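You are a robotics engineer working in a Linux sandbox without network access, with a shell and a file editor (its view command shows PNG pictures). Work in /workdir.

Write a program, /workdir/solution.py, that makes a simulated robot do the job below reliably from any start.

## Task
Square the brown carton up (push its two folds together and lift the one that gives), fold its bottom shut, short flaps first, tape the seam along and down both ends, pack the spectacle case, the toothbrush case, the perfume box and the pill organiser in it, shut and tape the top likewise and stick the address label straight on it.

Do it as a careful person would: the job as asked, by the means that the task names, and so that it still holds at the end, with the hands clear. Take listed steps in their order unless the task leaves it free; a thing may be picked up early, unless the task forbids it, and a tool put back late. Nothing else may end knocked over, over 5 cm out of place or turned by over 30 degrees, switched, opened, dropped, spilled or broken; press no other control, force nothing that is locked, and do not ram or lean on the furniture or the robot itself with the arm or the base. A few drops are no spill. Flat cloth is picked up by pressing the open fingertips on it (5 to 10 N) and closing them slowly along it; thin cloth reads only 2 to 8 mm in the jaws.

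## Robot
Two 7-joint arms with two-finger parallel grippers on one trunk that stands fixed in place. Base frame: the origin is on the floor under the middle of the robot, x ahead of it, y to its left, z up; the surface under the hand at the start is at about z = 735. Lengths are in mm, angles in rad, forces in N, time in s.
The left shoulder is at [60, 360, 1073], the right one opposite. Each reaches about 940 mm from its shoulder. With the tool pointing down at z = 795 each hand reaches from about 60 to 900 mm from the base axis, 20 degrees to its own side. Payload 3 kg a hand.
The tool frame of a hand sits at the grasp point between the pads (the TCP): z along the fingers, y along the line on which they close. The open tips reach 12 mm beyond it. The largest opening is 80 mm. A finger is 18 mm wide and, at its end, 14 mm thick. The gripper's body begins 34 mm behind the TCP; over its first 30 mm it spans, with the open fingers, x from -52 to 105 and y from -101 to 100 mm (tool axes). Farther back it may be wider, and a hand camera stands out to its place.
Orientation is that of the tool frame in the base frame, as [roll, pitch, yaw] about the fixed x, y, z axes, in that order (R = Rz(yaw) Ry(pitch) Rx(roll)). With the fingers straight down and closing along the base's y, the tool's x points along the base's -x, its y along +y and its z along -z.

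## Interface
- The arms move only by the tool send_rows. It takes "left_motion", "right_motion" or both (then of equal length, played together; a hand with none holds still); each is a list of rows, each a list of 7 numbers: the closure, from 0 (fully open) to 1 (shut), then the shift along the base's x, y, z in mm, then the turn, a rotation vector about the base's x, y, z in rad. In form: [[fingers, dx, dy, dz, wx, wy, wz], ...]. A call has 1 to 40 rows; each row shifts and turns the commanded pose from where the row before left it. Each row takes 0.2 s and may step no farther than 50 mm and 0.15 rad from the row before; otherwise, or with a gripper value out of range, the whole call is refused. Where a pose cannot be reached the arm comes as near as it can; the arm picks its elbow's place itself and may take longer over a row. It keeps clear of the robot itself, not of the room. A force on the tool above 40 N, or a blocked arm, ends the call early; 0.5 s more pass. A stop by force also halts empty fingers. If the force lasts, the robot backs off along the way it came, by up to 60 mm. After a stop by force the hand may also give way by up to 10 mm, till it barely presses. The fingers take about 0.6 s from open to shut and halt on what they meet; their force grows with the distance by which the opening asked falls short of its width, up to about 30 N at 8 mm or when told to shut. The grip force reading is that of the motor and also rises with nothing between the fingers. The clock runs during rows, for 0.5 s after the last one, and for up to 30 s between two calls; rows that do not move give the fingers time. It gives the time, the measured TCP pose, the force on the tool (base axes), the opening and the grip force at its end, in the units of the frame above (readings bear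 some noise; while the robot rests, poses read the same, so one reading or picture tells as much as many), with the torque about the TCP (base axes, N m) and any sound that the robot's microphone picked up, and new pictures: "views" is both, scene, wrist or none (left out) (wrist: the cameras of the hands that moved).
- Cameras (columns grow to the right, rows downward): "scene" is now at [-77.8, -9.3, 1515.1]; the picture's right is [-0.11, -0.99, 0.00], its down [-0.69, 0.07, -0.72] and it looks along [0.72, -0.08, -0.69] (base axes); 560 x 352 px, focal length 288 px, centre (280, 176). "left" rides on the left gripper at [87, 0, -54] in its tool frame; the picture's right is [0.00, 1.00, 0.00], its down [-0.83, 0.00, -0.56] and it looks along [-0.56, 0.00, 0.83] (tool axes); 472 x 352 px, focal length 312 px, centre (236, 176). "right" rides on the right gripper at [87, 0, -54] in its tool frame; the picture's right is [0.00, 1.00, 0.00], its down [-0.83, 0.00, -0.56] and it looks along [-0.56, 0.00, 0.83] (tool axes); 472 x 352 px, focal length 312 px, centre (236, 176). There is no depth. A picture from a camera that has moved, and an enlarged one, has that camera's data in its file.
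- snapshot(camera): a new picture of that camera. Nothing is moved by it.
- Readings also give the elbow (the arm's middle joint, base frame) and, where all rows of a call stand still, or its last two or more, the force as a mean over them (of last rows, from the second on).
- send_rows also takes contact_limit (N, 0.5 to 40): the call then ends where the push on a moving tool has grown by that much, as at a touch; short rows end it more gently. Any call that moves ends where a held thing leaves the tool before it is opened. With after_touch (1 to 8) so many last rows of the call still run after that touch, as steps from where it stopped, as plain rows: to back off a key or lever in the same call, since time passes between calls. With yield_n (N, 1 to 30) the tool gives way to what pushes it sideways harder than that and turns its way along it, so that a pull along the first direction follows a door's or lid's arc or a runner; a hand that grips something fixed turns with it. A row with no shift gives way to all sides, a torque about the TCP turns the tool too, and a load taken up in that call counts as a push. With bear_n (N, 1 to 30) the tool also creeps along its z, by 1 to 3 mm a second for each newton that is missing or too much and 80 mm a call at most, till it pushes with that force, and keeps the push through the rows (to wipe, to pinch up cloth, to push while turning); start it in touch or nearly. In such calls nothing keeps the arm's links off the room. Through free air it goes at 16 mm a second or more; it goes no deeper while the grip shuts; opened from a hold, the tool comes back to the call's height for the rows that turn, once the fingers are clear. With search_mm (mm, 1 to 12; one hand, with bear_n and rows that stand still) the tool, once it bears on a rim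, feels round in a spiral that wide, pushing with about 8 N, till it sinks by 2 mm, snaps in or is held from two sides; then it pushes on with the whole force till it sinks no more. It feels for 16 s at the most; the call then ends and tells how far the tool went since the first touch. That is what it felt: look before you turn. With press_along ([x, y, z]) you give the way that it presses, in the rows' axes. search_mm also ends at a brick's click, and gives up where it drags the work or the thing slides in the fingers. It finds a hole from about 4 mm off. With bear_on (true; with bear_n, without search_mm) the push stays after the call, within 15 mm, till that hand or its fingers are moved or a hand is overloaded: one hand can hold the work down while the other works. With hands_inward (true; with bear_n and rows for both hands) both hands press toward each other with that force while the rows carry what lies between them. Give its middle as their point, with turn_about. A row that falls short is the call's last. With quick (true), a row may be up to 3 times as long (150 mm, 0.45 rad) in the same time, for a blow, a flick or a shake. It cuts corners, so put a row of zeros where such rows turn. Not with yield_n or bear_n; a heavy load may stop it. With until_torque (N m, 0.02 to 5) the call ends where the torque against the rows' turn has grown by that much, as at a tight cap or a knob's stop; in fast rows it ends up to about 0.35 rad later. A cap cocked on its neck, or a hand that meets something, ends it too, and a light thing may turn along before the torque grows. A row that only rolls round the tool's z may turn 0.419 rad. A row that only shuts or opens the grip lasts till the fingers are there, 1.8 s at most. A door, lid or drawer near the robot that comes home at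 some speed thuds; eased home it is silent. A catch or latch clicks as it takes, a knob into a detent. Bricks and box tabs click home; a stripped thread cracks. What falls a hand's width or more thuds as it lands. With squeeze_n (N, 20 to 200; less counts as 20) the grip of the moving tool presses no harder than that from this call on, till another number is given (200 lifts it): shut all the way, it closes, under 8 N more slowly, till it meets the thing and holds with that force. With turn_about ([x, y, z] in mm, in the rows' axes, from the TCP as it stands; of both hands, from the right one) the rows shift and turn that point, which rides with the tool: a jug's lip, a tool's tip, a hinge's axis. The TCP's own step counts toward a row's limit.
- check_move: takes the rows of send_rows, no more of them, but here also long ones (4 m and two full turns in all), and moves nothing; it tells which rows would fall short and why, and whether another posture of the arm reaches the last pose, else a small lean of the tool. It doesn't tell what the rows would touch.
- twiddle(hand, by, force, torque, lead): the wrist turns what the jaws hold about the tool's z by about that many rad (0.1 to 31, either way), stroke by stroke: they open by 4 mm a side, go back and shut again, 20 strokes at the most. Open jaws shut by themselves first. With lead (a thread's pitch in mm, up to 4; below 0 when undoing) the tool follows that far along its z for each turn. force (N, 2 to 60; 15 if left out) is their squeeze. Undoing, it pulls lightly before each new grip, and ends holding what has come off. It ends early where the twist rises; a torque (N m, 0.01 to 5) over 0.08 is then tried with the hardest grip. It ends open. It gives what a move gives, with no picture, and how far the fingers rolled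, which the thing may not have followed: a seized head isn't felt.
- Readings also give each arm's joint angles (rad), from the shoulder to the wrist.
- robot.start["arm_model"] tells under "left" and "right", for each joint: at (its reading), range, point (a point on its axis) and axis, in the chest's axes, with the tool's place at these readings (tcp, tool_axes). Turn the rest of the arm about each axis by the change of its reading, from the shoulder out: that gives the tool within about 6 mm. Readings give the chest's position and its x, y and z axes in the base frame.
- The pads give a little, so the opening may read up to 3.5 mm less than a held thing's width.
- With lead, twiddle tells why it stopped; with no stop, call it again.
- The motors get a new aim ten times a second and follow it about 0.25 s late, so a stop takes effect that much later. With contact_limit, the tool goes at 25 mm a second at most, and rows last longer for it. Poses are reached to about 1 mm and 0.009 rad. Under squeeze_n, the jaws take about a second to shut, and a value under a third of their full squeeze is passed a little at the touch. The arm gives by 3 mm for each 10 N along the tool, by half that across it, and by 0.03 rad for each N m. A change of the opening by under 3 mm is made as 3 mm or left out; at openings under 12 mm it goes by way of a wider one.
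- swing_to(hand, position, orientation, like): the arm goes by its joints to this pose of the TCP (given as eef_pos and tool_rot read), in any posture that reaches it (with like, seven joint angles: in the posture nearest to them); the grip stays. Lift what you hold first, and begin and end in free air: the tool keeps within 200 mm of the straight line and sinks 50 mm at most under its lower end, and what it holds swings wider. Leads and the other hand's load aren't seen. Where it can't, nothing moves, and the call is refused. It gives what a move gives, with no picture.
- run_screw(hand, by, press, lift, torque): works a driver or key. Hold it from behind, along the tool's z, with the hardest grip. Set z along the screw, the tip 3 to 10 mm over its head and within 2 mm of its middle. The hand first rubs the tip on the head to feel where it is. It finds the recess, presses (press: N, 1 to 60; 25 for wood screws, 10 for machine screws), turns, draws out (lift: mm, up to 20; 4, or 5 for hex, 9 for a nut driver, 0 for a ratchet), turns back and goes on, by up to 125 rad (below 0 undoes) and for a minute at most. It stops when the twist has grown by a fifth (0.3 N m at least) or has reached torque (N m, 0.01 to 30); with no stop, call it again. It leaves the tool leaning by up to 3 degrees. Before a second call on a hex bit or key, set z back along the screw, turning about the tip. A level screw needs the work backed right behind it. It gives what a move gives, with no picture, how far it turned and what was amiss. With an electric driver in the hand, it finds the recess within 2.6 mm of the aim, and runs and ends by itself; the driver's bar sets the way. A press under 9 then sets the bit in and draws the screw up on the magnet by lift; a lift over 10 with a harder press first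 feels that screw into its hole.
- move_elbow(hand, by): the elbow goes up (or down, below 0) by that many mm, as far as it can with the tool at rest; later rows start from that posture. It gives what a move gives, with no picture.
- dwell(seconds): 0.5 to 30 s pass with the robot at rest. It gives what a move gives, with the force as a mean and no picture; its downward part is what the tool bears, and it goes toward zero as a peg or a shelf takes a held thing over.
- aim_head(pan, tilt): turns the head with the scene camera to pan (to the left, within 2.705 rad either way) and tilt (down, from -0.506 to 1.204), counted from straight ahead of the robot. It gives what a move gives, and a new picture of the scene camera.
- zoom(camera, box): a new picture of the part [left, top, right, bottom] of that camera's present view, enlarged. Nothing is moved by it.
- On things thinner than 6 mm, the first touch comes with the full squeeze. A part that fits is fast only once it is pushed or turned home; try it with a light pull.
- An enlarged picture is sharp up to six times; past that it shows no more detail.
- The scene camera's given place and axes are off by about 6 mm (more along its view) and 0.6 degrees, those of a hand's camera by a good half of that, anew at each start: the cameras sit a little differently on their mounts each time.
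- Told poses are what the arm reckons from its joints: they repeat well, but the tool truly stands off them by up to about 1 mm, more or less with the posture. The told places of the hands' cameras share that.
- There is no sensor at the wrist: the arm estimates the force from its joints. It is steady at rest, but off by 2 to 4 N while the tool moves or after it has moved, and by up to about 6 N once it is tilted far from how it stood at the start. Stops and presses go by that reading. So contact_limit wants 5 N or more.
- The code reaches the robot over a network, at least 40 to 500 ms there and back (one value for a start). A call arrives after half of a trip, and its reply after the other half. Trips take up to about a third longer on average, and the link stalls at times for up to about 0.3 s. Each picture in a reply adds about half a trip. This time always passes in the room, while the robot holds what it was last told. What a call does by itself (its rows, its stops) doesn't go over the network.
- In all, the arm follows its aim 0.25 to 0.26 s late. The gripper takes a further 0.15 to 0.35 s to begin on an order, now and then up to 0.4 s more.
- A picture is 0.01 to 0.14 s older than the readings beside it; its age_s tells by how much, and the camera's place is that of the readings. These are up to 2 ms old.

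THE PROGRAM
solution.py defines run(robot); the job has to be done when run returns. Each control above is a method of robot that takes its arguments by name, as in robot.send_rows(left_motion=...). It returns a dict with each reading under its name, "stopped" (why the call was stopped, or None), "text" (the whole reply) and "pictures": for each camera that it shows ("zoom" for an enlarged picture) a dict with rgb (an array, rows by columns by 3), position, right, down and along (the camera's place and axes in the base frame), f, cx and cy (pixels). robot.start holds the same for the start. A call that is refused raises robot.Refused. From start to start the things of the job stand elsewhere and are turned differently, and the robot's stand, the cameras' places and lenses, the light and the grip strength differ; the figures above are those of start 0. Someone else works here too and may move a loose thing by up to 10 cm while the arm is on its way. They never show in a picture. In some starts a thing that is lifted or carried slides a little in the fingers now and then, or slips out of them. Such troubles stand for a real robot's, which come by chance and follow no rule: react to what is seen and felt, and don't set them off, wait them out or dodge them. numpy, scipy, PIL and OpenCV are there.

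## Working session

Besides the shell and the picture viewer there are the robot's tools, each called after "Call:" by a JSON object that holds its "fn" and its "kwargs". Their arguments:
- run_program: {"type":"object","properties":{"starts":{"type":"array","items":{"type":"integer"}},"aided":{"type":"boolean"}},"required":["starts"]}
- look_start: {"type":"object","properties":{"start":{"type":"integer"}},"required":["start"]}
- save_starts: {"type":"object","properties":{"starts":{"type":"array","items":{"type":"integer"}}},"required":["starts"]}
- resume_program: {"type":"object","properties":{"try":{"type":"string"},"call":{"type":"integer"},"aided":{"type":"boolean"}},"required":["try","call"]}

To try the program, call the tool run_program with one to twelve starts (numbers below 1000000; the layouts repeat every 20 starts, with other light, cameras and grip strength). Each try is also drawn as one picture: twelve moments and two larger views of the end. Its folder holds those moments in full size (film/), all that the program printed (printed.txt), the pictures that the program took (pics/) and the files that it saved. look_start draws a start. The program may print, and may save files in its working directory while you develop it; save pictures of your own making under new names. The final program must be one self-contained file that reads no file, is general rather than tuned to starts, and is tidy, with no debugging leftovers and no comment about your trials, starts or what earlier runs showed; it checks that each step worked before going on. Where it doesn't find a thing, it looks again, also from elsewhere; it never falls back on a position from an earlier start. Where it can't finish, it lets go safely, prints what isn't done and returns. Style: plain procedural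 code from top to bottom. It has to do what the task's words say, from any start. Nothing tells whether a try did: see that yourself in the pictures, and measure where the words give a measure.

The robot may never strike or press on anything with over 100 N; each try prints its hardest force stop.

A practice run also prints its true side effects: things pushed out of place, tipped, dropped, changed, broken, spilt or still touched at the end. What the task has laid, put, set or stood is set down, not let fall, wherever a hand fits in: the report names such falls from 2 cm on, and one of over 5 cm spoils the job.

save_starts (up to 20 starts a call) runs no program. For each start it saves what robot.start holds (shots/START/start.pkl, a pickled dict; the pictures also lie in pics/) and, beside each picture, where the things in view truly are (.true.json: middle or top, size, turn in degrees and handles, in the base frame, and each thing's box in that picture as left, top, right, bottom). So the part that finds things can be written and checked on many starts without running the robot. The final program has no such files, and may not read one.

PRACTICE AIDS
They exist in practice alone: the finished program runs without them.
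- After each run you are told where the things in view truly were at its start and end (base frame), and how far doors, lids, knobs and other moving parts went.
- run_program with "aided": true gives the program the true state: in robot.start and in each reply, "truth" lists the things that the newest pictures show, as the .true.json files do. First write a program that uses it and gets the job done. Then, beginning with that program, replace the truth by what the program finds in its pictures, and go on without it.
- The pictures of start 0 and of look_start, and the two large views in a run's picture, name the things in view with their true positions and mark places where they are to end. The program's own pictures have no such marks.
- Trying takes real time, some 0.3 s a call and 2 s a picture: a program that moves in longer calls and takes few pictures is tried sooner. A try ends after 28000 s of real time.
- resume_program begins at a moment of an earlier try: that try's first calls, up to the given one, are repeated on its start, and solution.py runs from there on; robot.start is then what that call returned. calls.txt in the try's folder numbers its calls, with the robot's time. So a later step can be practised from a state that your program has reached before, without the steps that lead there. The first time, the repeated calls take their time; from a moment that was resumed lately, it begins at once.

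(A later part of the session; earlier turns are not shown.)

```bash
cd /workdir; cat src/h_steps.py
```

```text
# ---------------------------------------------------------------- loose things

def survey():
    """Find the table and the things on it, and measure on the flat carton how the cameras sit on their mounts."""
    for hand in HANDS:
        swing_straight(hand, REST)
    S['head'] = make_view('scene', call('aim_head', pan=0, tilt=.72)['pictures']['scene'])
    S['table'] = table_edges(S['head'])
    set_white([S['head']])
    flat = locate('flat carton')
    views = [view for hand in HANDS for view in views_round(hand, flat, ((80, 1060), (140, 1130), (195, 1080)))]
    views.append(zoom_view(flat, TABLE, 330))
    flat, match = fit(flat_carton, flat, (50, 50, 20), 'carton', views, (25, 14, 8, 4, 4), ('scene',) + HANDS)
    if match < .7:
        S['mount'] = {camera: np.zeros(6) for camera in S['mount']}
        raise RuntimeError('the pictures of the flat carton disagree')
    note('flat carton', flat)
    S['table'] = table_edges(S['head'])
    for name in (*ITEMS, 'tape gun', 'label'):
        locate(name)


def moved(name, before, after):
    """Whether two places of a thing differ by more than the hands allow for."""
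    return np.linalg.norm((after - before)[:2]) > 2.5 or abs(wrap(after[2] - before[2])) > (3 if name in ITEMS else 1.5)


def approach(name, routes_to):
    """Bring the hands to the beginning of routes to a thing, till it is seen from there to lie where they expect it."""
    for _ in range(6):
        before = S['place'][name]
        routes = {hand: enter(hand, choices) for hand, choices in routes_to(before).items()}
        there = {hand: joints(hand) for hand in routes}
        if not moved(name, before, locate(name, *routes)) and all(np.allclose(joints(hand), q, atol=.02) for hand, q in there.items()):
            return routes
    raise RuntimeError('the %s does not keep still' % name)


def reach(routes, step=5):
    """Move where nothing should be in the way."""
    if move(routes, step, contact_limit=9):
        raise RuntimeError('something is in the way of the fingers')


def grasps(name, place, hand):
    """Ways down to an item's long sides: the plain ones where they have room and are in reach, or else the next best."""
    (_, width, height), _ = ITEMS[name]
    along, across = heading(place[2])
    away = unit((place - SHOULDER[hand]) * vec(1, 1, 0))
    ways = []
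    for (spare, aside), lean, side in product(((24, 0), (14, 0), (24, 5), (24, -5)),
                                              (0 * UP, .18 * across, -.18 * across, .19 * away, .37 * away), (along, -along)):
        grasp = tip_at(vec(place[0], place[1], TABLE + height - 13) + across * aside, lean - UP, side, 1 - (width + spare) / 80)
        merit = min(room(hand_balls(*grasp), things(name)), 4) - (24 - spare + abs(aside)) / 20 - 6 * np.linalg.norm(lean)
        if in_reach(hand, raised(grasp, 225 * UP)):
            ways.append((merit, [raised(grasp, 120 * UP), grasp]))
    return [way for merit, way in ways if merit > max(merit for merit, _ in ways) - .2]


def hand_for(name):
    return HANDS[int(S['place'][name][1] < np.mean(S['table'][1:]))]


def take(name):
    """Lift an item a little with the hand on its side of the table. Gives that hand and its pose at the grasp."""
    (_, width, height), _ = ITEMS[name]
    hand = hand_for(name)
    grasp = approach(name, lambda place: {hand: grasps(name, place, hand)})[hand][1]
    go(hand, raised(grasp, 45 * UP))
    reach({hand: [grasp]})
    grip(hand, 1., squeeze_n=20)
    S['held'][hand] = grasp[:2]
    del S['boxes'][name]
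    shift(hand, 55 * UP, step=12)
    if S[hand + '_width'] < min(width, height) - 6:
        raise RuntimeError('the fingers missed the ' + name)
    return hand, grasp[:2]


def clear_away(name, needed):
    """Put an item aside if it lies within the balls that are needed."""
    def gap(by):
        corners = S['boxes'][name][0] + by
        inside = min((corners.min(0)[:2] - (near, right)).min(), left - corners[:, 1].max())
        return min(room(needed, S['boxes'][name], -by), room(specks(S['boxes'][name]), things(name), by) - 8, inside + 5)

    near, right, left = S['table']
    if name not in S['boxes']:
        locate(name)
    for _ in range(3):
        if room(needed, S['boxes'][name]) > 3:
            return
        goal = roomiest(S['place'][name], range(-100, 61, 10), range(-120, 121, 10), gap)
        hand, grasp = take(name)
        by = (goal - S['place'][name]) * vec(1, 1, 0)
        shift(hand, by, step=25)
        set_down(hand, raised(grasp, by))
        note(name, goal)
        shift(hand, 65 * UP)
        locate(name, hand)
        rest(hand)
    raise RuntimeError('there is no room for the ' + name)


# ---------------------------------------------------------------- the carton

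def holding_plan(place):
    """The cost of taping the carton at a place, and the left arm's posture beside the way of the right one."""
    poses = dense([way for ways in taping_routes(place, S['upright']).values() for way in ways])[::2]
    taping, q, _ = plan('right', [poses], like=TAPING_POSTURE)
    if q is None:
        return np.inf, None
    arm = [np.c_[arm_balls('right', q), ARM_RADII] for q in track('right', q, poses)[:, 0]]
    holding, q, _ = plan('left', [[hold(place, S['upright'], True, 0)]], np.vstack(arm + [hand_balls(*p)[[6, 18, 22]] for p in poses]))
    return taping + holding, q


def closing_site():
    """Where both arms can shut and tape the carton, clear of the feeder, the tape gun, the wall and the table's edge."""
    near, right, _ = S['table']
    upright = S['upright']
    least = near + (70 if upright else 90)
    x = max(least, 685, 0 if upright else min(near + 115, 710))
    wish = vec(x, np.clip(max(S['place']['tape gun'][1] + 290, right + 605), np.interp(x, [700, 730], [-95, -25]), -20), 126)
    parts = closing_routes(wish, upright, SPREAD if upright else TUCKED).values()
    routes = [[way for part in parts for way in part.get(hand, ())] for hand in HANDS] + [[hold(wish, upright, True, 0)]]
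    if not upright:
        routes += [turning_route(hand, wish, wish)[:4] for hand in HANDS]
    balls = np.vstack([swept(route) for route in routes] + [footprint(wish)])
    boxes = [*S['boxes']['label'], *S['boxes']['tape gun']]
    site = roomiest(wish, np.arange(0, max(least - x, -40) - 1, -10), range(-40, 31, 10), lambda by: room(balls, boxes, by))
    return min((site + vec(0, 0, spin) for spin in (0, -3, 3)), key=lambda place: holding_plan(place + vec(5, -5, 0))[0])


def footprint(place):
    """Balls round the table's part in which the standing carton turns."""
    return np.array([(place[0] + 140 * cos(a), place[1] + 140 * sin(a), TABLE + 12, 12) for a in range(0, 360, 8)])


def slide_flat(goal):
    """Slide the flat carton under the right hand's open fingertips."""
    def routes_to(flat):
        press = tip_at(vec(flat[0], flat[1], TABLE + 25), -UP, heading(flat[2] + 180)[0], 0.)
        route = [raised(press, 150 * UP), press]
        return {'right': [route, other_way(route)]}

    go('right', approach('flat carton', routes_to)['right'][1])
    shift('right', -25 * UP, step=2, contact_limit=7)
    bear_down('right', 8)
    shift('right', (goal - S['place']['flat carton']) * vec(1, 1, 0), step=4, bear_n=8)
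    lift_off('right', 150 * UP)
    rest('right')


def make_room(site):
    """Slide the flat carton and shift the items till the hands have room to square it up and stand it at site."""
    def hands(flat, stages):
        return np.vstack([swept([way for _, routes in squaring_routes(flat, site)[stages] for way in routes[hand]]) for hand in HANDS])

    for _ in range(5):
        goal = flat = locate('flat carton')
        at_folds, fixed = hands(flat, slice(7)), [*S['boxes']['label'], *S['boxes']['tape gun']]
        if room(at_folds, fixed) < 2:
            xs = np.arange(0, np.clip(S['table'][0] + 70 - flat[0], -70, -1), -10)
            goal = roomiest(flat, xs, range(-50, 51, 10), lambda by: room(at_folds, fixed, by))
        slide = (goal != flat).any()
        needed = [hands(goal, slice(None)), footprint(site)] + [specks(flat_carton(*goal)) + vec(0, 0, 0, 8)] * int(slide)
        for place in pulling_places(S['place']['tape gun']):
            needed += [hand_balls(*at_gun(place, 0, .38)), specks(gun(*place))]
        for name in ITEMS:
            attempt(clear_away, name, np.vstack(needed))
        if not slide:
            return
        slide_flat(goal)
    raise RuntimeError('there is no room at the folds')


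def square_up():
    """Push the folds together, open the carton and stand it on its top flaps."""
    def routes_to(flat):
        return {hand: [[way for _, routes in squaring_routes(flat, site) for way in routes[hand]]] for hand in HANDS}

    site = S['site'] = vec(*closing_site()[:2], 64)
    make_room(site)
    approach('flat carton', routes_to)
    for i, (step, routes) in enumerate(squaring_routes(S['place']['flat carton'], site)):
        move(routes, step)
        if i == 5:
            if S['left_contact_force'][1] - S['right_contact_force'][1] < 2:
                raise RuntimeError('the carton did not open')
            S['held'] = dict.fromkeys(HANDS)
    S['held'] = {}
    del S['boxes']['flat carton']
    S['place']['carton'], S['boxes']['carton'] = site, carton(*site)
    rest()


def confirm(flaps):
    """Make sure, with the hands about to touch it, that the carton still stands where it was measured."""
    before = S['place']['carton']
    change = measure_carton(flaps)[0] - before
    if np.linalg.norm(change[:2]) > 10 or abs(wrap(change[2])) > 5:
        raise RuntimeError('the carton has been moved')
    S['place']['carton'] = before


def bend_square():
    """Push the folds together once more where the carton has sprung back too far."""
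    angle = 127
    for _ in range(4):
        place, _ = drag(S['site'], OPEN, 30)
        if S['shear'] < 5:
            return
        routes = {hand: enter(hand, [bending_route(hand, place, S['shear'], S['site'], angle)]) for hand in HANDS}
        confirm(OPEN)
        for part, step in ((slice(1, 2), 25), (slice(2, 5), 6), (slice(5, 6), 45)):
            move({hand: route[part] for hand, route in routes.items()}, step, .04)
        S['place']['carton'], S['boxes']['carton'] = S['site'], carton(*S['site'])
        rest()
        angle += 4
    raise RuntimeError('the carton does not stay square')


def tuck_short_flaps():
    place, _ = measure_carton(OPEN)
    routes = min(({hand: tucking_route(hand, place, side) for hand in HANDS} for side in (1, -1)),
                 key=lambda routes: sum(plan(hand, [route])[0] for hand, route in routes.items()))
    for hand, route in routes.items():
        enter(hand, [route])
    confirm(OPEN)
    move(routes, 20)
    rest()
    measure_carton(TUCKED)


def drag(goal, flaps, slack=10):
    """Drag the carton by a flap that stands up, till it is within slack of goal."""
    for _ in range(4):
        place, angles = measure_carton(flaps)
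        if np.linalg.norm((goal - place)[:2]) < slack and abs(wrap(goal[2] - place[2])) < .3 * slack:
            return place, angles
        routes = dragging_routes(place, S['shear'], goal, S['upright'])
        hand = min(HANDS, key=lambda hand: plan(hand, routes)[0])
        route = enter(hand, routes)
        confirm(flaps)
        go(hand, route[1], step=20)
        grip(hand, 1.)
        go(hand, *route[2:-2], step=15, angle=.08)
        grip(hand, .4)
        go(hand, route[-1])
        S['place']['carton'] = goal
        S['boxes']['carton'] = carton(*goal, *flaps, upright=S['upright'])
        rest(hand)
    raise RuntimeError('the carton does not follow the hand')


def fold():
    """Shut the upper flaps, the short ones first, and leave the left hand holding them down."""
    upright = S['upright']
    place, flaps = drag(closing_site(), SPREAD if upright else TUCKED)
    parts = closing_routes(place, upright, flaps)
    for hand in HANDS:
        enter(hand, [[way for part in parts.values() for way in part.get(hand, ())]])
    confirm(flaps)
    move(parts['shorts'], 10)
    move(parts['hold shorts'], 6)
    move(parts['reach long'], 20)
    if not 1.5 < grip('left', 1.) < 8:
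        raise RuntimeError('the fingers missed the long flap')
    for name, step in (('first long', 6), ('cross over', 30), ('second long', 8)):
        move(parts[name], step)
    grip('left', .75)
    for name, step in (('let go', 10), ('press', 6), ('reach seam', 20), ('take over', 4), ('shift', 30), ('press again', 3)):
        move(parts[name], step)
    shift('left', 20 * UP)
    shift('left', heading(place[2])[0] * 80 + 100 * UP)
    hold_seam(measure_carton(SHUT)[0])
    shift('right', 130 * UP)
    rest('right')
    if measure_carton(SHUT)[1].min() < 78:
        raise RuntimeError('the flaps are not shut')


def hold_seam(place):
    """Hold the flaps down with the left hand, in a posture that will leave the right arm room to tape."""
    def at(beside, height):
        return hold(place, S['upright'], beside, height)

    u, w = heading(place[2])
    above = raised(at(False, 120), u * 60 + w * 40)
    q = holding_plan(place)[1]
    if q is None:
        raise RuntimeError('the carton stands out of reach')
    swing('left', track('left', q, dense([at(True, 0), at(True, 35), at(False, 35), at(False, 0), above]))[-1, 0])
    go('left', at(False, 30), at(False, 4), step=20)
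    bear_down('left', 18)
    S['beside'] = False


# ---------------------------------------------------------------- taping

def at_gun(place, height, closure):
    """The right hand's waypoint over the tape gun, rolled about the handle where it would not reach upright."""
    for roll in range(0, 41, 4):
        frame = turn(UP, place[2]) @ turn(vec(1, 0, 0), roll * -np.sign(sin(place[2])))
        grasp = vec(place[0], place[1], TABLE + GUN_HEIGHT + roll / 5) + frame @ GUN_GRASP[0], frame @ GUN_GRASP[1], closure
        if in_reach('right', grasp):
            break
    return raised(grasp, height * frame[:, 2])


def pulling_places(place):
    """The places by which the tape gun is pulled nearer, till the upright hand reaches it."""
    places = [place]
    while at_gun(places[-1] + vec(8, 0, 0) * (len(places) > 1), 0, 0.)[0][2] > TABLE + GUN_HEIGHT + GUN_GRASP[0][2] + .1:
        places.append(places[-1] - vec(8, 0, 0))
    return places


def hub():
    """The pixels that the red hub of the tape roll fills in the right hand's picture."""
    red = mask(hand_view('right'), 'hub')[:240].astype(np.uint8)
    outlines = cv2.findContours(cv2.morphologyEx(red, cv2.MORPH_OPEN, np.ones((7, 7), np.uint8)), cv2.RETR_EXTERNAL, cv2.CHAIN_APPROX_SIMPLE)[0]
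    filled = np.zeros_like(red)
    if outlines:
        cv2.fillConvexPoly(filled, cv2.convexHull(max(outlines, key=cv2.contourArea)), 1)
    return filled > 0


def gun_slipped():
    now = hub()
    return (now ^ S['hub']).sum() > .1 * (now | S['hub']).sum()


def grasp_gun():
    """Grasp the tape gun near its roll, or lightly at its butt if it lies overturned."""
    def routes_to(place):
        if not S['overturned']['tape gun']:
            return {'right': [[at_gun(place, height, .38) for height in (170, 50, 0)]]}
        up = hanging_route(place, 1)
        return {'right': [[(up[0][0] + height * UP, up[0][1], .38) for height in (170, 50, -6)] + up]}

    route = approach('tape gun', routes_to)['right']
    S.setdefault('home', S['place']['tape gun'])
    go('right', route[1])
    reach({'right': route[2:3]})
    if not 16 < grip('right', 1., squeeze_n=20 if S['overturned']['tape gun'] else 200) < 36:
        raise RuntimeError('the fingers missed the tape gun')
    S['hub'], S['held']['right'] = hub(), route[2][:2]


def turn_gun_over():
    """Lift the overturned tape gun till it hangs, spin it about its length and lay it down the right way up."""
    goal = pulling_places(S['home'])[-1]
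    go('right', *hanging_route(S['place']['tape gun'], 1), step=12)
    go('right', *enter('right', [hanging_route(goal, -1)[::-1]]), step=8)
    del S['held']['right']
    grip('right', .55, squeeze_n=200)
    shift('right', 170 * UP)
    note('tape gun', goal)
    S['overturned']['tape gun'] = False


def release_gun(goal):
    del S['held']['right']
    grip('right', .62)
    grip('right', .38)
    go('right', at_gun(goal, 170, .38))
    note('tape gun', goal)
    change = locate('tape gun', 'right') - goal
    if np.linalg.norm(change[:2]) > 20 or abs(wrap(change[2], 360)) > 12 or S['overturned']['tape gun']:
        raise RuntimeError('the tape gun does not lie where it should')


def take_gun():
    """Lift the tape gun in an upright grasp, for which it may first have to be turned over or pulled nearer."""
    for _ in range(4):
        grasp_gun()
        places = pulling_places(S['place']['tape gun'])
        if S['overturned']['tape gun']:
            turn_gun_over()
        elif len(places) > 1:
            go('right', *[at_gun(place, 0, 1.) for place in places], step=5, angle=.04)
            release_gun(places[-1])
        else:
            shift('right', 10 * UP, step=3)
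            return shift('right', 230 * UP, step=25)
    raise RuntimeError('the tape gun cannot be taken up')


def lay_gun_down():
    """Lay the tape gun where it was first taken; the table levels it if it has tipped in the fingers."""
    if 'right' not in S['held']:
        take_gun()
    enter('right', [[at_gun(S['home'], height, 1.) for height in (240, 0)]])
    go('right', at_gun(S['home'], 130 if gun_slipped() else 30, 1.), step=25)
    go('right', at_gun(S['home'], -3, 1.), step=3, contact_limit=14)
    release_gun(S['home'])


def press_roller(start, toward, give):
    """Press the roller on the card, from start on, till the arm gives by so many mm. Gives the shift that this took."""
    def lag():
        (aim, wanted), (p, R) = S['aim']['right'], pose('right')
        return (aim - p + (wanted - R) @ GUN_GRASP[1].T @ (ROLLER - GUN_GRASP[0])) @ toward

    go('right', start, step=5, angle=.06)
    free = lag()
    for _ in range(6):
        missing = give - (lag() - free); S.setdefault('lags', []).append(round(float(lag()), 1))
        if missing < .7:
            break
        shift('right', toward * min(missing, give), step=3)
    return S['aim']['right'][0] - start[0]


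def roll_strip():
    """Roll the tape gun over the seam and both ends while the left hand keeps the flaps down."""
    def roll(name, by, step):
        go('right', *[raised(way, by) for way in parts[name]], step=step, angle=.06)

    take_gun()
    upright, place = S['upright'], S['place']['carton']
    parts, u = taping_routes(place, upright), heading(place[2])[0]
    enter('right', [[way for ways in parts.values() for way in ways]], like=TAPING_POSTURE)
    bear_down('left', 18)
    if gun_slipped() or go('right', *parts['come'], step=5, contact_limit=14) or gun_slipped():
        go('right', parts['come'][0], step=20)
        lay_gun_down()
        raise RuntimeError('the tape gun does not sit in the fingers as it should')
    roll('first end', press_roller(parts['first end'][0], u, 6), 4)
    roll('first edge', 0, 5)
    down = press_roller(parts['seam'][0], -UP, 4)
    roll('seam', down, 8)
    if not S['beside']:
        lift_off('left', 45 * UP)
        go('left', hold(place, upright, True, 35), hold(place, upright, True, 3), step=25)
        S['beside'] = True
    bear_down('left', 18)
    roll('rest of seam', down, 12)
    roll('second edge', 0, 6)
    roll('second end', press_roller(parts['second end'][0], -u, 6), 5)
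    roll('leave', 0, 25)


def taped():
    """Whether there is tape, which is redder than the card beside it, all along the seam and well down both ends."""
    def contrast(view, line):
        across = np.arange(-60, 61, 2)
        points = np.array([[at(a, b, h) for b in across] for a, h in line])
        colours = sample(cv2.GaussianBlur(view['rgb'], (0, 0), 1), project(view, points)[0])
        redness = np.log((colours[..., 0] + 3) / (colours[..., 2] + 3))
        return np.median(redness[:, abs(across) < 15], 1) - np.median(redness[:, abs(across) > 33], 1)

    place = S['place']['carton']
    u, w, at = carton_axes(place, S['upright'])
    contrasts = [contrast(zoom_view(place, at(0, 0, 0)[2], 220), [(a, 3) for a in range(-110, 111, 10)])]
    for hand, end in zip(HANDS, (1, -1)):
        enter(hand, [[(at(a * end, 0, h), tool(w * lean - UP, u * end), 0.)]
                     for a, h, lean in ((220, 130, 0), (200, 90, 0), (170, 60, 0), (190, 80, .45))])
        contrasts.append(contrast(hand_view(hand), [(end * (HALF_LONG + CARD), h) for h in range(-15, -46, -10)]))
        rest(hand)
    S['contrasts'] = np.concatenate(contrasts)
    return np.concatenate(contrasts).min() > .1


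def tape():
    """Tape the flaps that the left hand holds shut, once more if the strip has gaps."""
    for _ in range(3):
        attempt(roll_strip, hands=['right'], tries=4)
        lift_off('left', 70 * UP + 40 * heading(S['place']['carton'][2])[1])
        attempt(lay_gun_down, hands=['right'], tries=4)
        del S['home']
        rest('right', 'left')
        place, flaps = measure_carton(SHUT)
        if flaps.min() < 78:
            break
        if taped():
            return
        hold_seam(place)
    raise RuntimeError('the tape does not hold')


# ---------------------------------------------------------------- packing

def packing_site():
    """Where the carton can be turned over and spread open within the left arm's reach, and leaves room above the items."""
    def gap(by):
        return min(room(hands, boxes, by) + 8, room(body, palms, by), 4 * (752 - np.linalg.norm((wish + by - SHOULDER['left'])[:2])))

    near, right, left = S['table']
    wish = vec(max(675, near + 55), min((left + right) / 2 + 110, -10), 59)
    routes = [route for hand in HANDS for route in (turning_route(hand, S['place']['carton'], wish)[-4:], spreading_route(hand, wish, True))]
    hands, body = np.vstack([swept(route) for route in routes]), specks(carton(*wish, *SPREAD, upright=True))
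    boxes = things('carton')
    palms = boxes + [stand([block((-52, -107, 55), (52, 107, 200))], *S['place'][name])[0] for name in ITEMS if name in S['boxes']]
    return roomiest(wish, np.arange(0, max(near + 55 - wish[0], -30) - 1, -10), range(-70, 121, 10), gap)


def turn_over():
    """Turn the carton onto its taped bottom, between both hands."""
    place, _ = measure_carton(SHUT)
    goal = S['site'] = packing_site()
    routes = {hand: turning_route(hand, place, goal) for hand in HANDS}
    for hand, route in routes.items():
        enter(hand, [route])
    confirm(SHUT)
    for first, last, step, angle in ((1, 2, 20, .14), (2, 3, 4, .14), (3, 5, 8, .04), (5, -4, 45, .14), (-4, -3, 10, .14),
                                     (-3, -2, 3, .14), (-2, -1, 8, .14), (-1, None, 30, .14)):
        S['held'] = dict.fromkeys(HANDS * (first in (3, 5, -4, -3)))
        move({hand: route[first:last] for hand, route in routes.items()}, step, angle)
    S['upright'], S['place']['carton'] = True, goal
    S['boxes']['carton'] = carton(*goal, upright=True)
    rest()
    measure_carton(OPEN)


def spread():
    """Bend the long flaps outward, so that the hands can reach into the carton."""
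    place, _ = measure_carton(OPEN)
    routes = {hand: enter(hand, [route, other_way(route)]) for hand in HANDS for route in [spreading_route(hand, place, True)]}
    confirm(OPEN)
    move(routes, 12)
    S['boxes']['carton'] = carton(*place, *SPREAD, upright=True)
    rest()
    if measure_carton(SPREAD)[1][::2].max() > -50:
        raise RuntimeError('the long flaps do not stay out')


def drops(name, place):
    """Ways down into the carton for an item: the first two lie side by side, the others on top of them."""
    index = list(ITEMS).index(name)
    lane, lean = (38, -40)[index % 2], (15, 12)[index // 2]
    depth = (42 + (HALF_WIDE - abs(lane)) * sin(lean)) / cos(lean)
    u, w, at = carton_axes(place, True)
    ends = [tip_at(at(0, lane, -depth) - 10 * side, w * np.sign(lane) * sin(lean) - UP * cos(lean), side, 1.) for side in (u, -u)]
    return [[raised(end, 200 * UP), end] for end in ends]


def lies_inside(name, place):
    """Whether a hand's camera sees the item in the carton."""
    hand = hand_for(name)
    enter(hand, drops(name, place))
    view = hand_view(hand)
    rest(hand)
    mouth = brick(*place, (2 * HALF_LONG, 2 * HALF_WIDE, RIM[True]))
    scale = project(view, mouth[0].mean(0))[1] / view['f']
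    S['inside'] = (mask(view, name) & (silhouette(view, mouth) > 0)).sum() * scale ** 2 / np.prod(ITEMS[name][0][:2]), view
    return S['inside'][0] > .2


def pack(name):
    place, _ = drag(S['site'], SPREAD, 25)
    if name not in S['boxes']:
        if lies_inside(name, place):
            return
        locate(name)
    hand, _ = take(name)
    shift(hand, 170 * UP)
    set_down(hand, enter(hand, drops(name, place))[1])
    if not lies_inside(name, place):
        raise RuntimeError('the %s is not in the carton' % name)
```

```bash
cd /workdir; cat src/g_look.py src/i_label.py src/z_run.py; cat dev/g7.py; cat dev/build.py; cat dev/lg.sh dev/f.sh
```

```text
# ---------------------------------------------------------------- finding things

def head_view():
    S['head'] = make_view('scene', call('snapshot', camera='scene')['pictures']['scene'])
    return S['head']


def zoom_view(place, z, half):
    """An enlarged picture of the head camera that spans half mm to either side of a place."""
    pixel, depth = project(S['head'], vec(place[0], place[1], z))
    whole = vec(*S['head']['rgb'].shape[1::-1]) / 2
    size = whole * min(half * S['head']['f'] / depth / whole[0], 1)
    middle = np.clip(pixel, size, 2 * whole - size)
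    box = np.r_[middle - size, middle + size].astype(int).tolist()
    return make_view('scene', call('zoom', camera='scene', box=box)['pictures']['zoom'])


def hand_view(hand):
    return make_view(hand, call('snapshot', camera=hand)['pictures'][hand])


def views_round(hand, place, stations):
    """A hand's pictures of a place, taken from above at these (bearing toward its own side, height)."""
    def station(bearing, z):
        out = heading(bearing if hand == 'left' else -bearing)[0]
        wish = vec(place[0], place[1], z) + 200 * out, tool(-UP, out), 0.
        inward = unit((SHOULDER[hand] - wish[0]) * vec(1, 1, 0))
        return raised(wish, inward * next((by for by in range(0, 300, 15) if in_reach(hand, raised(wish, inward * (by - 20)))), 300))

    route = [station(*x) for x in stations]
    views = []
    for waypoint in enter(hand, [route]):
        go(hand, waypoint)
        views.append(hand_view(hand))
    rest(hand)
    if hand not in S['white']:
        set_white(views)
    return views


def table_edges(view):
    """The table's near, right and left edge, where its top stands out most from the floor."""
    def rise(profile):
        return np.nan_to_num(profile[6:] - profile[:-6])

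    x, y = np.arange(440., 1040, 4), np.arange(-980., 720, 4)
    points = np.stack([*np.meshgrid(x, y, indexing='ij'), np.full((len(x), len(y)), TABLE)], -1)
    grey = sample(view['rgb'].min(2), project(view, points)[0])
    near = x[3 + rise(np.percentile(grey[:72, 95:295], 70, axis=1)).argmax()]
    steps, y = rise(np.percentile(grey[(x > near + 10) & (x < near + 300)], 70, axis=0)), y[3:-3]
    fitting = np.abs(y - y[:, None] - TABLE_LENGTH) < 50
    right, left = np.unravel_index(((steps[:, None] - steps) * fitting).argmax(), fitting.shape)
    return near, y[right], y[left]


def looks(name):
    """How a thing looks: its models, colours, height, area in a picture and the yaws to try."""
    if name in ITEMS:
        (length, width, height), rounding = ITEMS[name]
        return ([lambda x, y, yaw: brick(x, y, yaw, (length - rounding, width - rounding, height))],
                [name], TABLE + height / 2, .7 * length * (width + height), (0, 60, 120))
    return {'flat carton': ([flat_carton], ['carton'], TABLE + 8, 72000, (0,)),
            'tape gun': ([gun, overturned_gun], ['gun'], TABLE + GUN_HEIGHT, 12000, range(-90, 270, 60)),
            'label': ([label], ['label', 'paper'], TABLE + LABEL_HEIGHT, 4500, (0,))}[name]


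def past_carton(*views):
    """These views without what the standing carton covers."""
    if 'carton' not in S['boxes']:
        return views
    return [dict(view, hidden=view['hidden'] | (silhouette(view, S['boxes']['carton']) > 0)) for view in views]


def sightings(name, hands):
    """Ever wider looks for a thing, as (views, places where it may be)."""
    _, colours, z, area, _ = looks(name)
    half = 140 + .7 * area ** .5
    if name in S['place']:
        yield past_carton(zoom_view(S['place'][name], z, half), *map(hand_view, hands)), [S['place'][name]]
    rest(*hands or HANDS)
    for spot in patches(*past_carton(head_view()), colours[0], z, area):
        yield past_carton(zoom_view(spot, z, half)), []
    for y, hand in product((330, 450, 0), hands or HANDS):
        yield past_carton(*views_round(hand, (760, y if hand == 'left' else -y), [(180, 1100)])), []


def note(name, place):
    S['place'][name] = place
    if name in ITEMS:
        S['boxes'][name] = brick(*place, ITEMS[name][0])
    else:
        S['boxes'][name] = {'flat carton': flat_carton, 'tape gun': gun, 'label': feeder}[name](*place)
    return place


def locate(name, *hands):
    """Find a thing on the table with the head camera and those of these hands, and note where and how it lies."""
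    models, colours, z, area, yaws = looks(name)
    for views, starts in sightings(name, hands):
        spots, fits = patches(views[0], colours[0], z, area), []
        for model in models:
            guesses = starts + [(*(spot - model(0, 0, yaw).mean((0, 1)))[:2], yaw) for spot in spots for yaw in yaws]
            fits += [(*fit(model, guess, (50, 50, 30), colour, views), model)
                     for guess in search(model, guesses, colours[0], views)[:2] for colour in colours]
        place, match, model = max(fits, key=lambda result: result[1], default=(None, 0, None))
        if match > .5:
            S['overturned'][name] = model != models[0]
            return note(name, place)
    raise RuntimeError('the %s is not to be seen' % name)


def measure_carton(flaps, *hands):
    """Measure the standing carton, whose upper flaps should stand at these angles. Gives its place and their angles."""
    def model(*values):
        return carton(*values, upright=S['upright'])

    guess, z = S['place']['carton'], TABLE + RIM[S['upright']] - 40
    for wide in (False, True):
        views = [zoom_view(guess, z, 450 if wide else 300)] + [hand_view(hand) for hand in hands]
        starts = [(*spot[:2], yaw) for spot in patches(views[0], 'carton', z, 60000) for yaw in range(0, 180, 45)] if wide else [guess]
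        shears = (0, 25, 50) if wide and flaps == OPEN else (0,)
        start = search(model, [(*place, *flaps, shear) for place in starts + [guess] * wide for shear in shears], 'carton', views)[0]
        values, match = fit(model, start, (30, 30, 15, 12, 12, 12, 12, 8), 'carton', views, (14, 8, 4, 4))
        if match > .55:
            if not 0 <= values[2] < 180:
                values = np.r_[values[:2], values[2] % 180, np.roll(values[3:7], 2), values[7]]
            S['place']['carton'], S['boxes']['carton'], S['shear'] = values[:3], model(*values), values[7]
            return values[:3], values[3:7]
    raise RuntimeError('the carton does not stand as it should')


def things(*but):
    """The boxes of all known things but these."""
    return [box for name, boxes in S['boxes'].items() if name not in but for box in boxes]


def roomiest(wish, xs, ys, gap):
    """The place, shifted from wish by one of the xs and ys, that best keeps gap(shift) at 15 mm or more."""
    shifts = [vec(x, y, 0) for x in xs for y in ys]
    return wish + max(shifts, key=lambda by: min(gap(by), 15) - .06 * np.linalg.norm(by))


# ---------------------------------------------------------------- the label

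def peeling_route(place):
    """The left hand's way to the label's free end, where it pinches it, and off the feeder with it."""
    u, w = heading(place[2])
    return [tip_at(vec(place[0], place[1], TABLE + LABEL_HEIGHT + h) + u * (a - 57), u * cos(32) - UP * sin(32), -w, closure)
            for a, h, closure in ((-40, 150, .6), (-20, 3, .6), (15, 3, .6), (15, 12, .6), (0, 32, 1.), (-30, 170, 1.))]


def laying_routes(place):
    """The left hand's ways to lay the label along the near long flap, far end first, and to leave it; the right one's to pin it."""
    u, w, at = carton_axes(place, True)

    def pinch(a, h, closure):
        return tip_at(at(a, LABEL_LANE, h), -u * cos(42) - UP * sin(42), w, closure)

    lay = [pinch(a, h, 1.) for a, h in ((1, 150), (1, 92), (5, 76), (21, 58), (33, 38), (38, 20))]
    leave = [pinch(a, h, .85) for a, h in ((38, 24), (85, 26), (125, 120))]
    pin = [tip_at(at(a, LABEL_LANE, h), u * sin(25) - UP * cos(25), -u, 1.) for a, h in ((-67, 116), (-41, 26), (-41, 9))]
    return lay, leave, pin


def take_label():
    """Peel the label off the feeder. Gives the left hand's orientation."""
    route = approach('label', lambda place: {'left': [peeling_route(place), other_way(peeling_route(place))]})['left']
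    go('left', raised(route[1], 45 * UP), step=20)
    reach({'left': route[1:2]})
    go('left', route[2], step=5)
    go('left', route[3], step=2)
    grip('left', 1.)
    go('left', *route[4:], step=8)
    view = zoom_view(S['place']['label'], TABLE + LABEL_HEIGHT, 150)
    seat = (silhouette(view, label(*S['place']['label'])) > 0) & ~view['hidden']
    if (mask(view, 'paper') & seat).sum() > .5 * seat.sum():
        raise RuntimeError('the label is still on the feeder')
    return route[0][1]


def measure_label():
    """The place of the label on the carton's top."""
    def model(x, y, yaw):
        return label(x, y, yaw, RIM[True] + CARD)

    place, _ = measure_carton(SHUT)
    middle = carton_axes(place, True)[2](0, LABEL_LANE, CARD)
    views = [zoom_view(middle, middle[2], 170)]
    found, match = fit(model, search(model, [(*middle[:2], place[2])], 'paper', views)[0], (30, 30, 20), 'paper', views)
    if match < .55:
        raise RuntimeError('the label is not on the carton')
    return found


def lay_label():
    """Lay the label on the carton; the right hand pins it while the left one draws its finger off the glue."""
    facing = take_label()
    lay, leave, pin = laying_routes(S['place']['carton'])
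    if facing[2, 1] * lay[0][1][2, 1] < 0:
        lay, leave = other_way(lay), other_way(leave)
    enter('left', [lay + leave])
    enter('right', [pin])
    go('left', *lay[1:], step=6)
    go('right', pin[1], step=15)
    go('right', pin[2], step=3)
    bear_down('right', 8)
    go('left', *leave[:2], step=4)
    go('left', leave[2], step=20)
    lift_off('right', 100 * UP)
    rest()
    measure_label()


def press_label():
    """Press the label down all over with the right hand's shut fingertips."""
    def finger(a, b, h):
        return tip_at(at(a, b, top + h), -UP, -u, 1.)

    u, _, at = carton_axes(measure_label(), True)
    top = CARD
    go('right', enter('right', [[finger(0, 0, 90), finger(0, 0, 12), finger(48, 0, 0), finger(-48, 0, 0)]])[1], step=25)
    go('right', finger(0, 0, 1), step=3)
    bear_down('right', 8)
    top += (pose('right')[0] - finger(0, 0, 0)[0])[2]
    lift_off('right', 12 * UP)
    for b, way in ((0, 1), (22, -1), (-22, 1)):
        for a in np.linspace(-48, 48, 7) * way:
            go('right', finger(a, b, 5), step=10)
            go('right', finger(a, b, -3), finger(a, b, -3), finger(a, b, 5), step=3)
    shift('right', 100 * UP)
    rest()
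    if abs(wrap(measure_label()[2] - S['place']['carton'][2])) > 4:
        raise RuntimeError('the label does not lie straight')
# ---------------------------------------------------------------- the job

def begin(robot):
    S.update(robot.start, robot=robot, place={}, boxes={}, white={}, held={}, overturned={}, upright=False,
             mount={camera: np.zeros(6) for camera in ('scene',) + HANDS}, closure=dict.fromkeys(HANDS, 0.))
    S['aim'] = {hand: pose(hand) for hand in HANDS}


# What is to be done, how often it may be begun, and the step with its arguments.
STEPS = [('find the things', 2, survey), ('open the carton', 3, square_up), ('square the carton up', 2, bend_square),
         ('bend the short bottom flaps in', 2, tuck_short_flaps),
         ('fold the bottom shut', 3, fold), ('tape the bottom', 1, tape), ('turn the carton over', 2, turn_over),
         ('spread the top flaps', 2, spread), *[('pack the ' + name, 4, pack, name) for name in ITEMS],
         ('fold the top shut', 3, fold), ('tape the top', 1, tape),
         ('lay the label on', 3, lay_label), ('press the label down straight', 2, press_label)]


def run(robot):
    begin(robot)
    for done, (_, tries, *step) in enumerate(STEPS):
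        try:
            attempt(*step, tries=tries)
        except Exception as trouble:
            print('Stopping, because', trouble)
            print('Not done:', '; '.join(step[0] for step in STEPS[done:]))
            return let_go(*HANDS)
    print('The carton is packed, taped and labelled.')

_c2 = call
def call(name, **k):
    r = _c2(name, **k)
    if 'left_motion' in k and 'right_motion' in k and 'flat carton' in S['boxes'] and 860 < S['left_eef_pos'][2] < 990 and abs(S['left_eef_pos'][1] - S['right_eef_pos'][1]) < 400:
        call('snapshot', camera='scene')
        try:
            c = {n: vec(*t['centre']) for n, t in TR.items() if 'carton' in n and 'centre' in t and n in S['seen']}
            ws = [(a, b) for a, b in (('brown carton', 'brown carton back wall'), ('brown carton left wall', 'brown carton right wall')) if a in c and b in c]
            mid = (c[ws[0][0]] + c[ws[0][1]]) / 2
            hs = [unit(c[n] - c[n.replace('top', 'bottom')]) for n in c if 'top flap' in n and n.replace('top', 'bottom') in c]
            h = unit(np.mean(hs, 0)); o = []
            for hand in HANDS:
                p, R = pose(hand); o.append(((p + R @ vec(-9, 0, 12)) - mid) @ h); o.append(np.degrees(np.arcsin((R[:, [0, 2]].T @ h))))
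            log('drift', 'left %.1f' % o[0], o[1], 'right %.1f' % o[2], o[3], 'open', [t['now'] for n, t in TR.items() if n in ('brown carton left wall', 'brown carton right wall') and n in S['seen']][:1], 'Fy %.1f' % (S['left_contact_force'][1] - S['right_contact_force'][1]))
        except Exception as e: log('drift?', repr(e))
    return r

_sr = squaring_routes
def squaring_routes(flat, goal):
    st = _sr(flat, goal)
    if SLOW:
        for i in (6, 7): step, r = st[i]; st[i] = step, {h: [w for a, b in zip([st[i - 1][1][h][-1]] + r[h], r[h]) for w in (between(a, b, 1e9, 9)[:0] + [((a[0] + b[0]) / 2, Rotation.from_matrix([a[1], b[1]]).mean().as_matrix(), b[2]), b])] for h in r}
    return st
SLOW = 0
"""build.py [final] | [run folder prefix or -] [state tag] [first] [last] [extra files]"""
import sys,glob,base64,pickle
src=''.join(open(f).read() for f in sorted(glob.glob('/workdir/src/?_*.py'))); a=sys.argv[1:]
if a[0]!='final':
    res=None
    if a[0]!='-':
        d=sorted(glob.glob('/workdir/runs/%s*'%a[0]))[0]; b=open('%s/state_%s.pkl'%(d,a[1]),'rb').read(); res=base64.b64encode(b).decode(); print('resume',d.split('/')[-1],'call',pickle.loads(b)[1])
    src+='\nRESUME=%r\nFIRST,LAST=%s,%s\n'%(res,a[2],a[3])+open('/workdir/dev/harness.py').read()+''.join(open(f).read() for f in a[4:])
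compile(src,'solution.py','exec'); open('/workdir/solution.py','w').write(src)
#!/bin/bash
for d in $(ls -d /workdir/runs/$(basename $(ls -d /workdir/runs/[0-9]* | tail -1) | cut -c1-3)*); do echo "=== $(basename $d)"; cut -c1-260 $d/log.txt | sed 's/ w0.0 g[12].\..//g; s/  */ /g; s/\[ /[/g' | grep -E "${1:-.}"; grep -A12 Traceback $d/printed.txt | tail -6; done
f () 
{ 
    awk -v a=$2 -v b=$3 '{n=substr($1,2)+0; if(n>=a&&n<=b)print}' runs/$1/log.txt | cut -c1-230 | sed 's/  */ /g'
}
```

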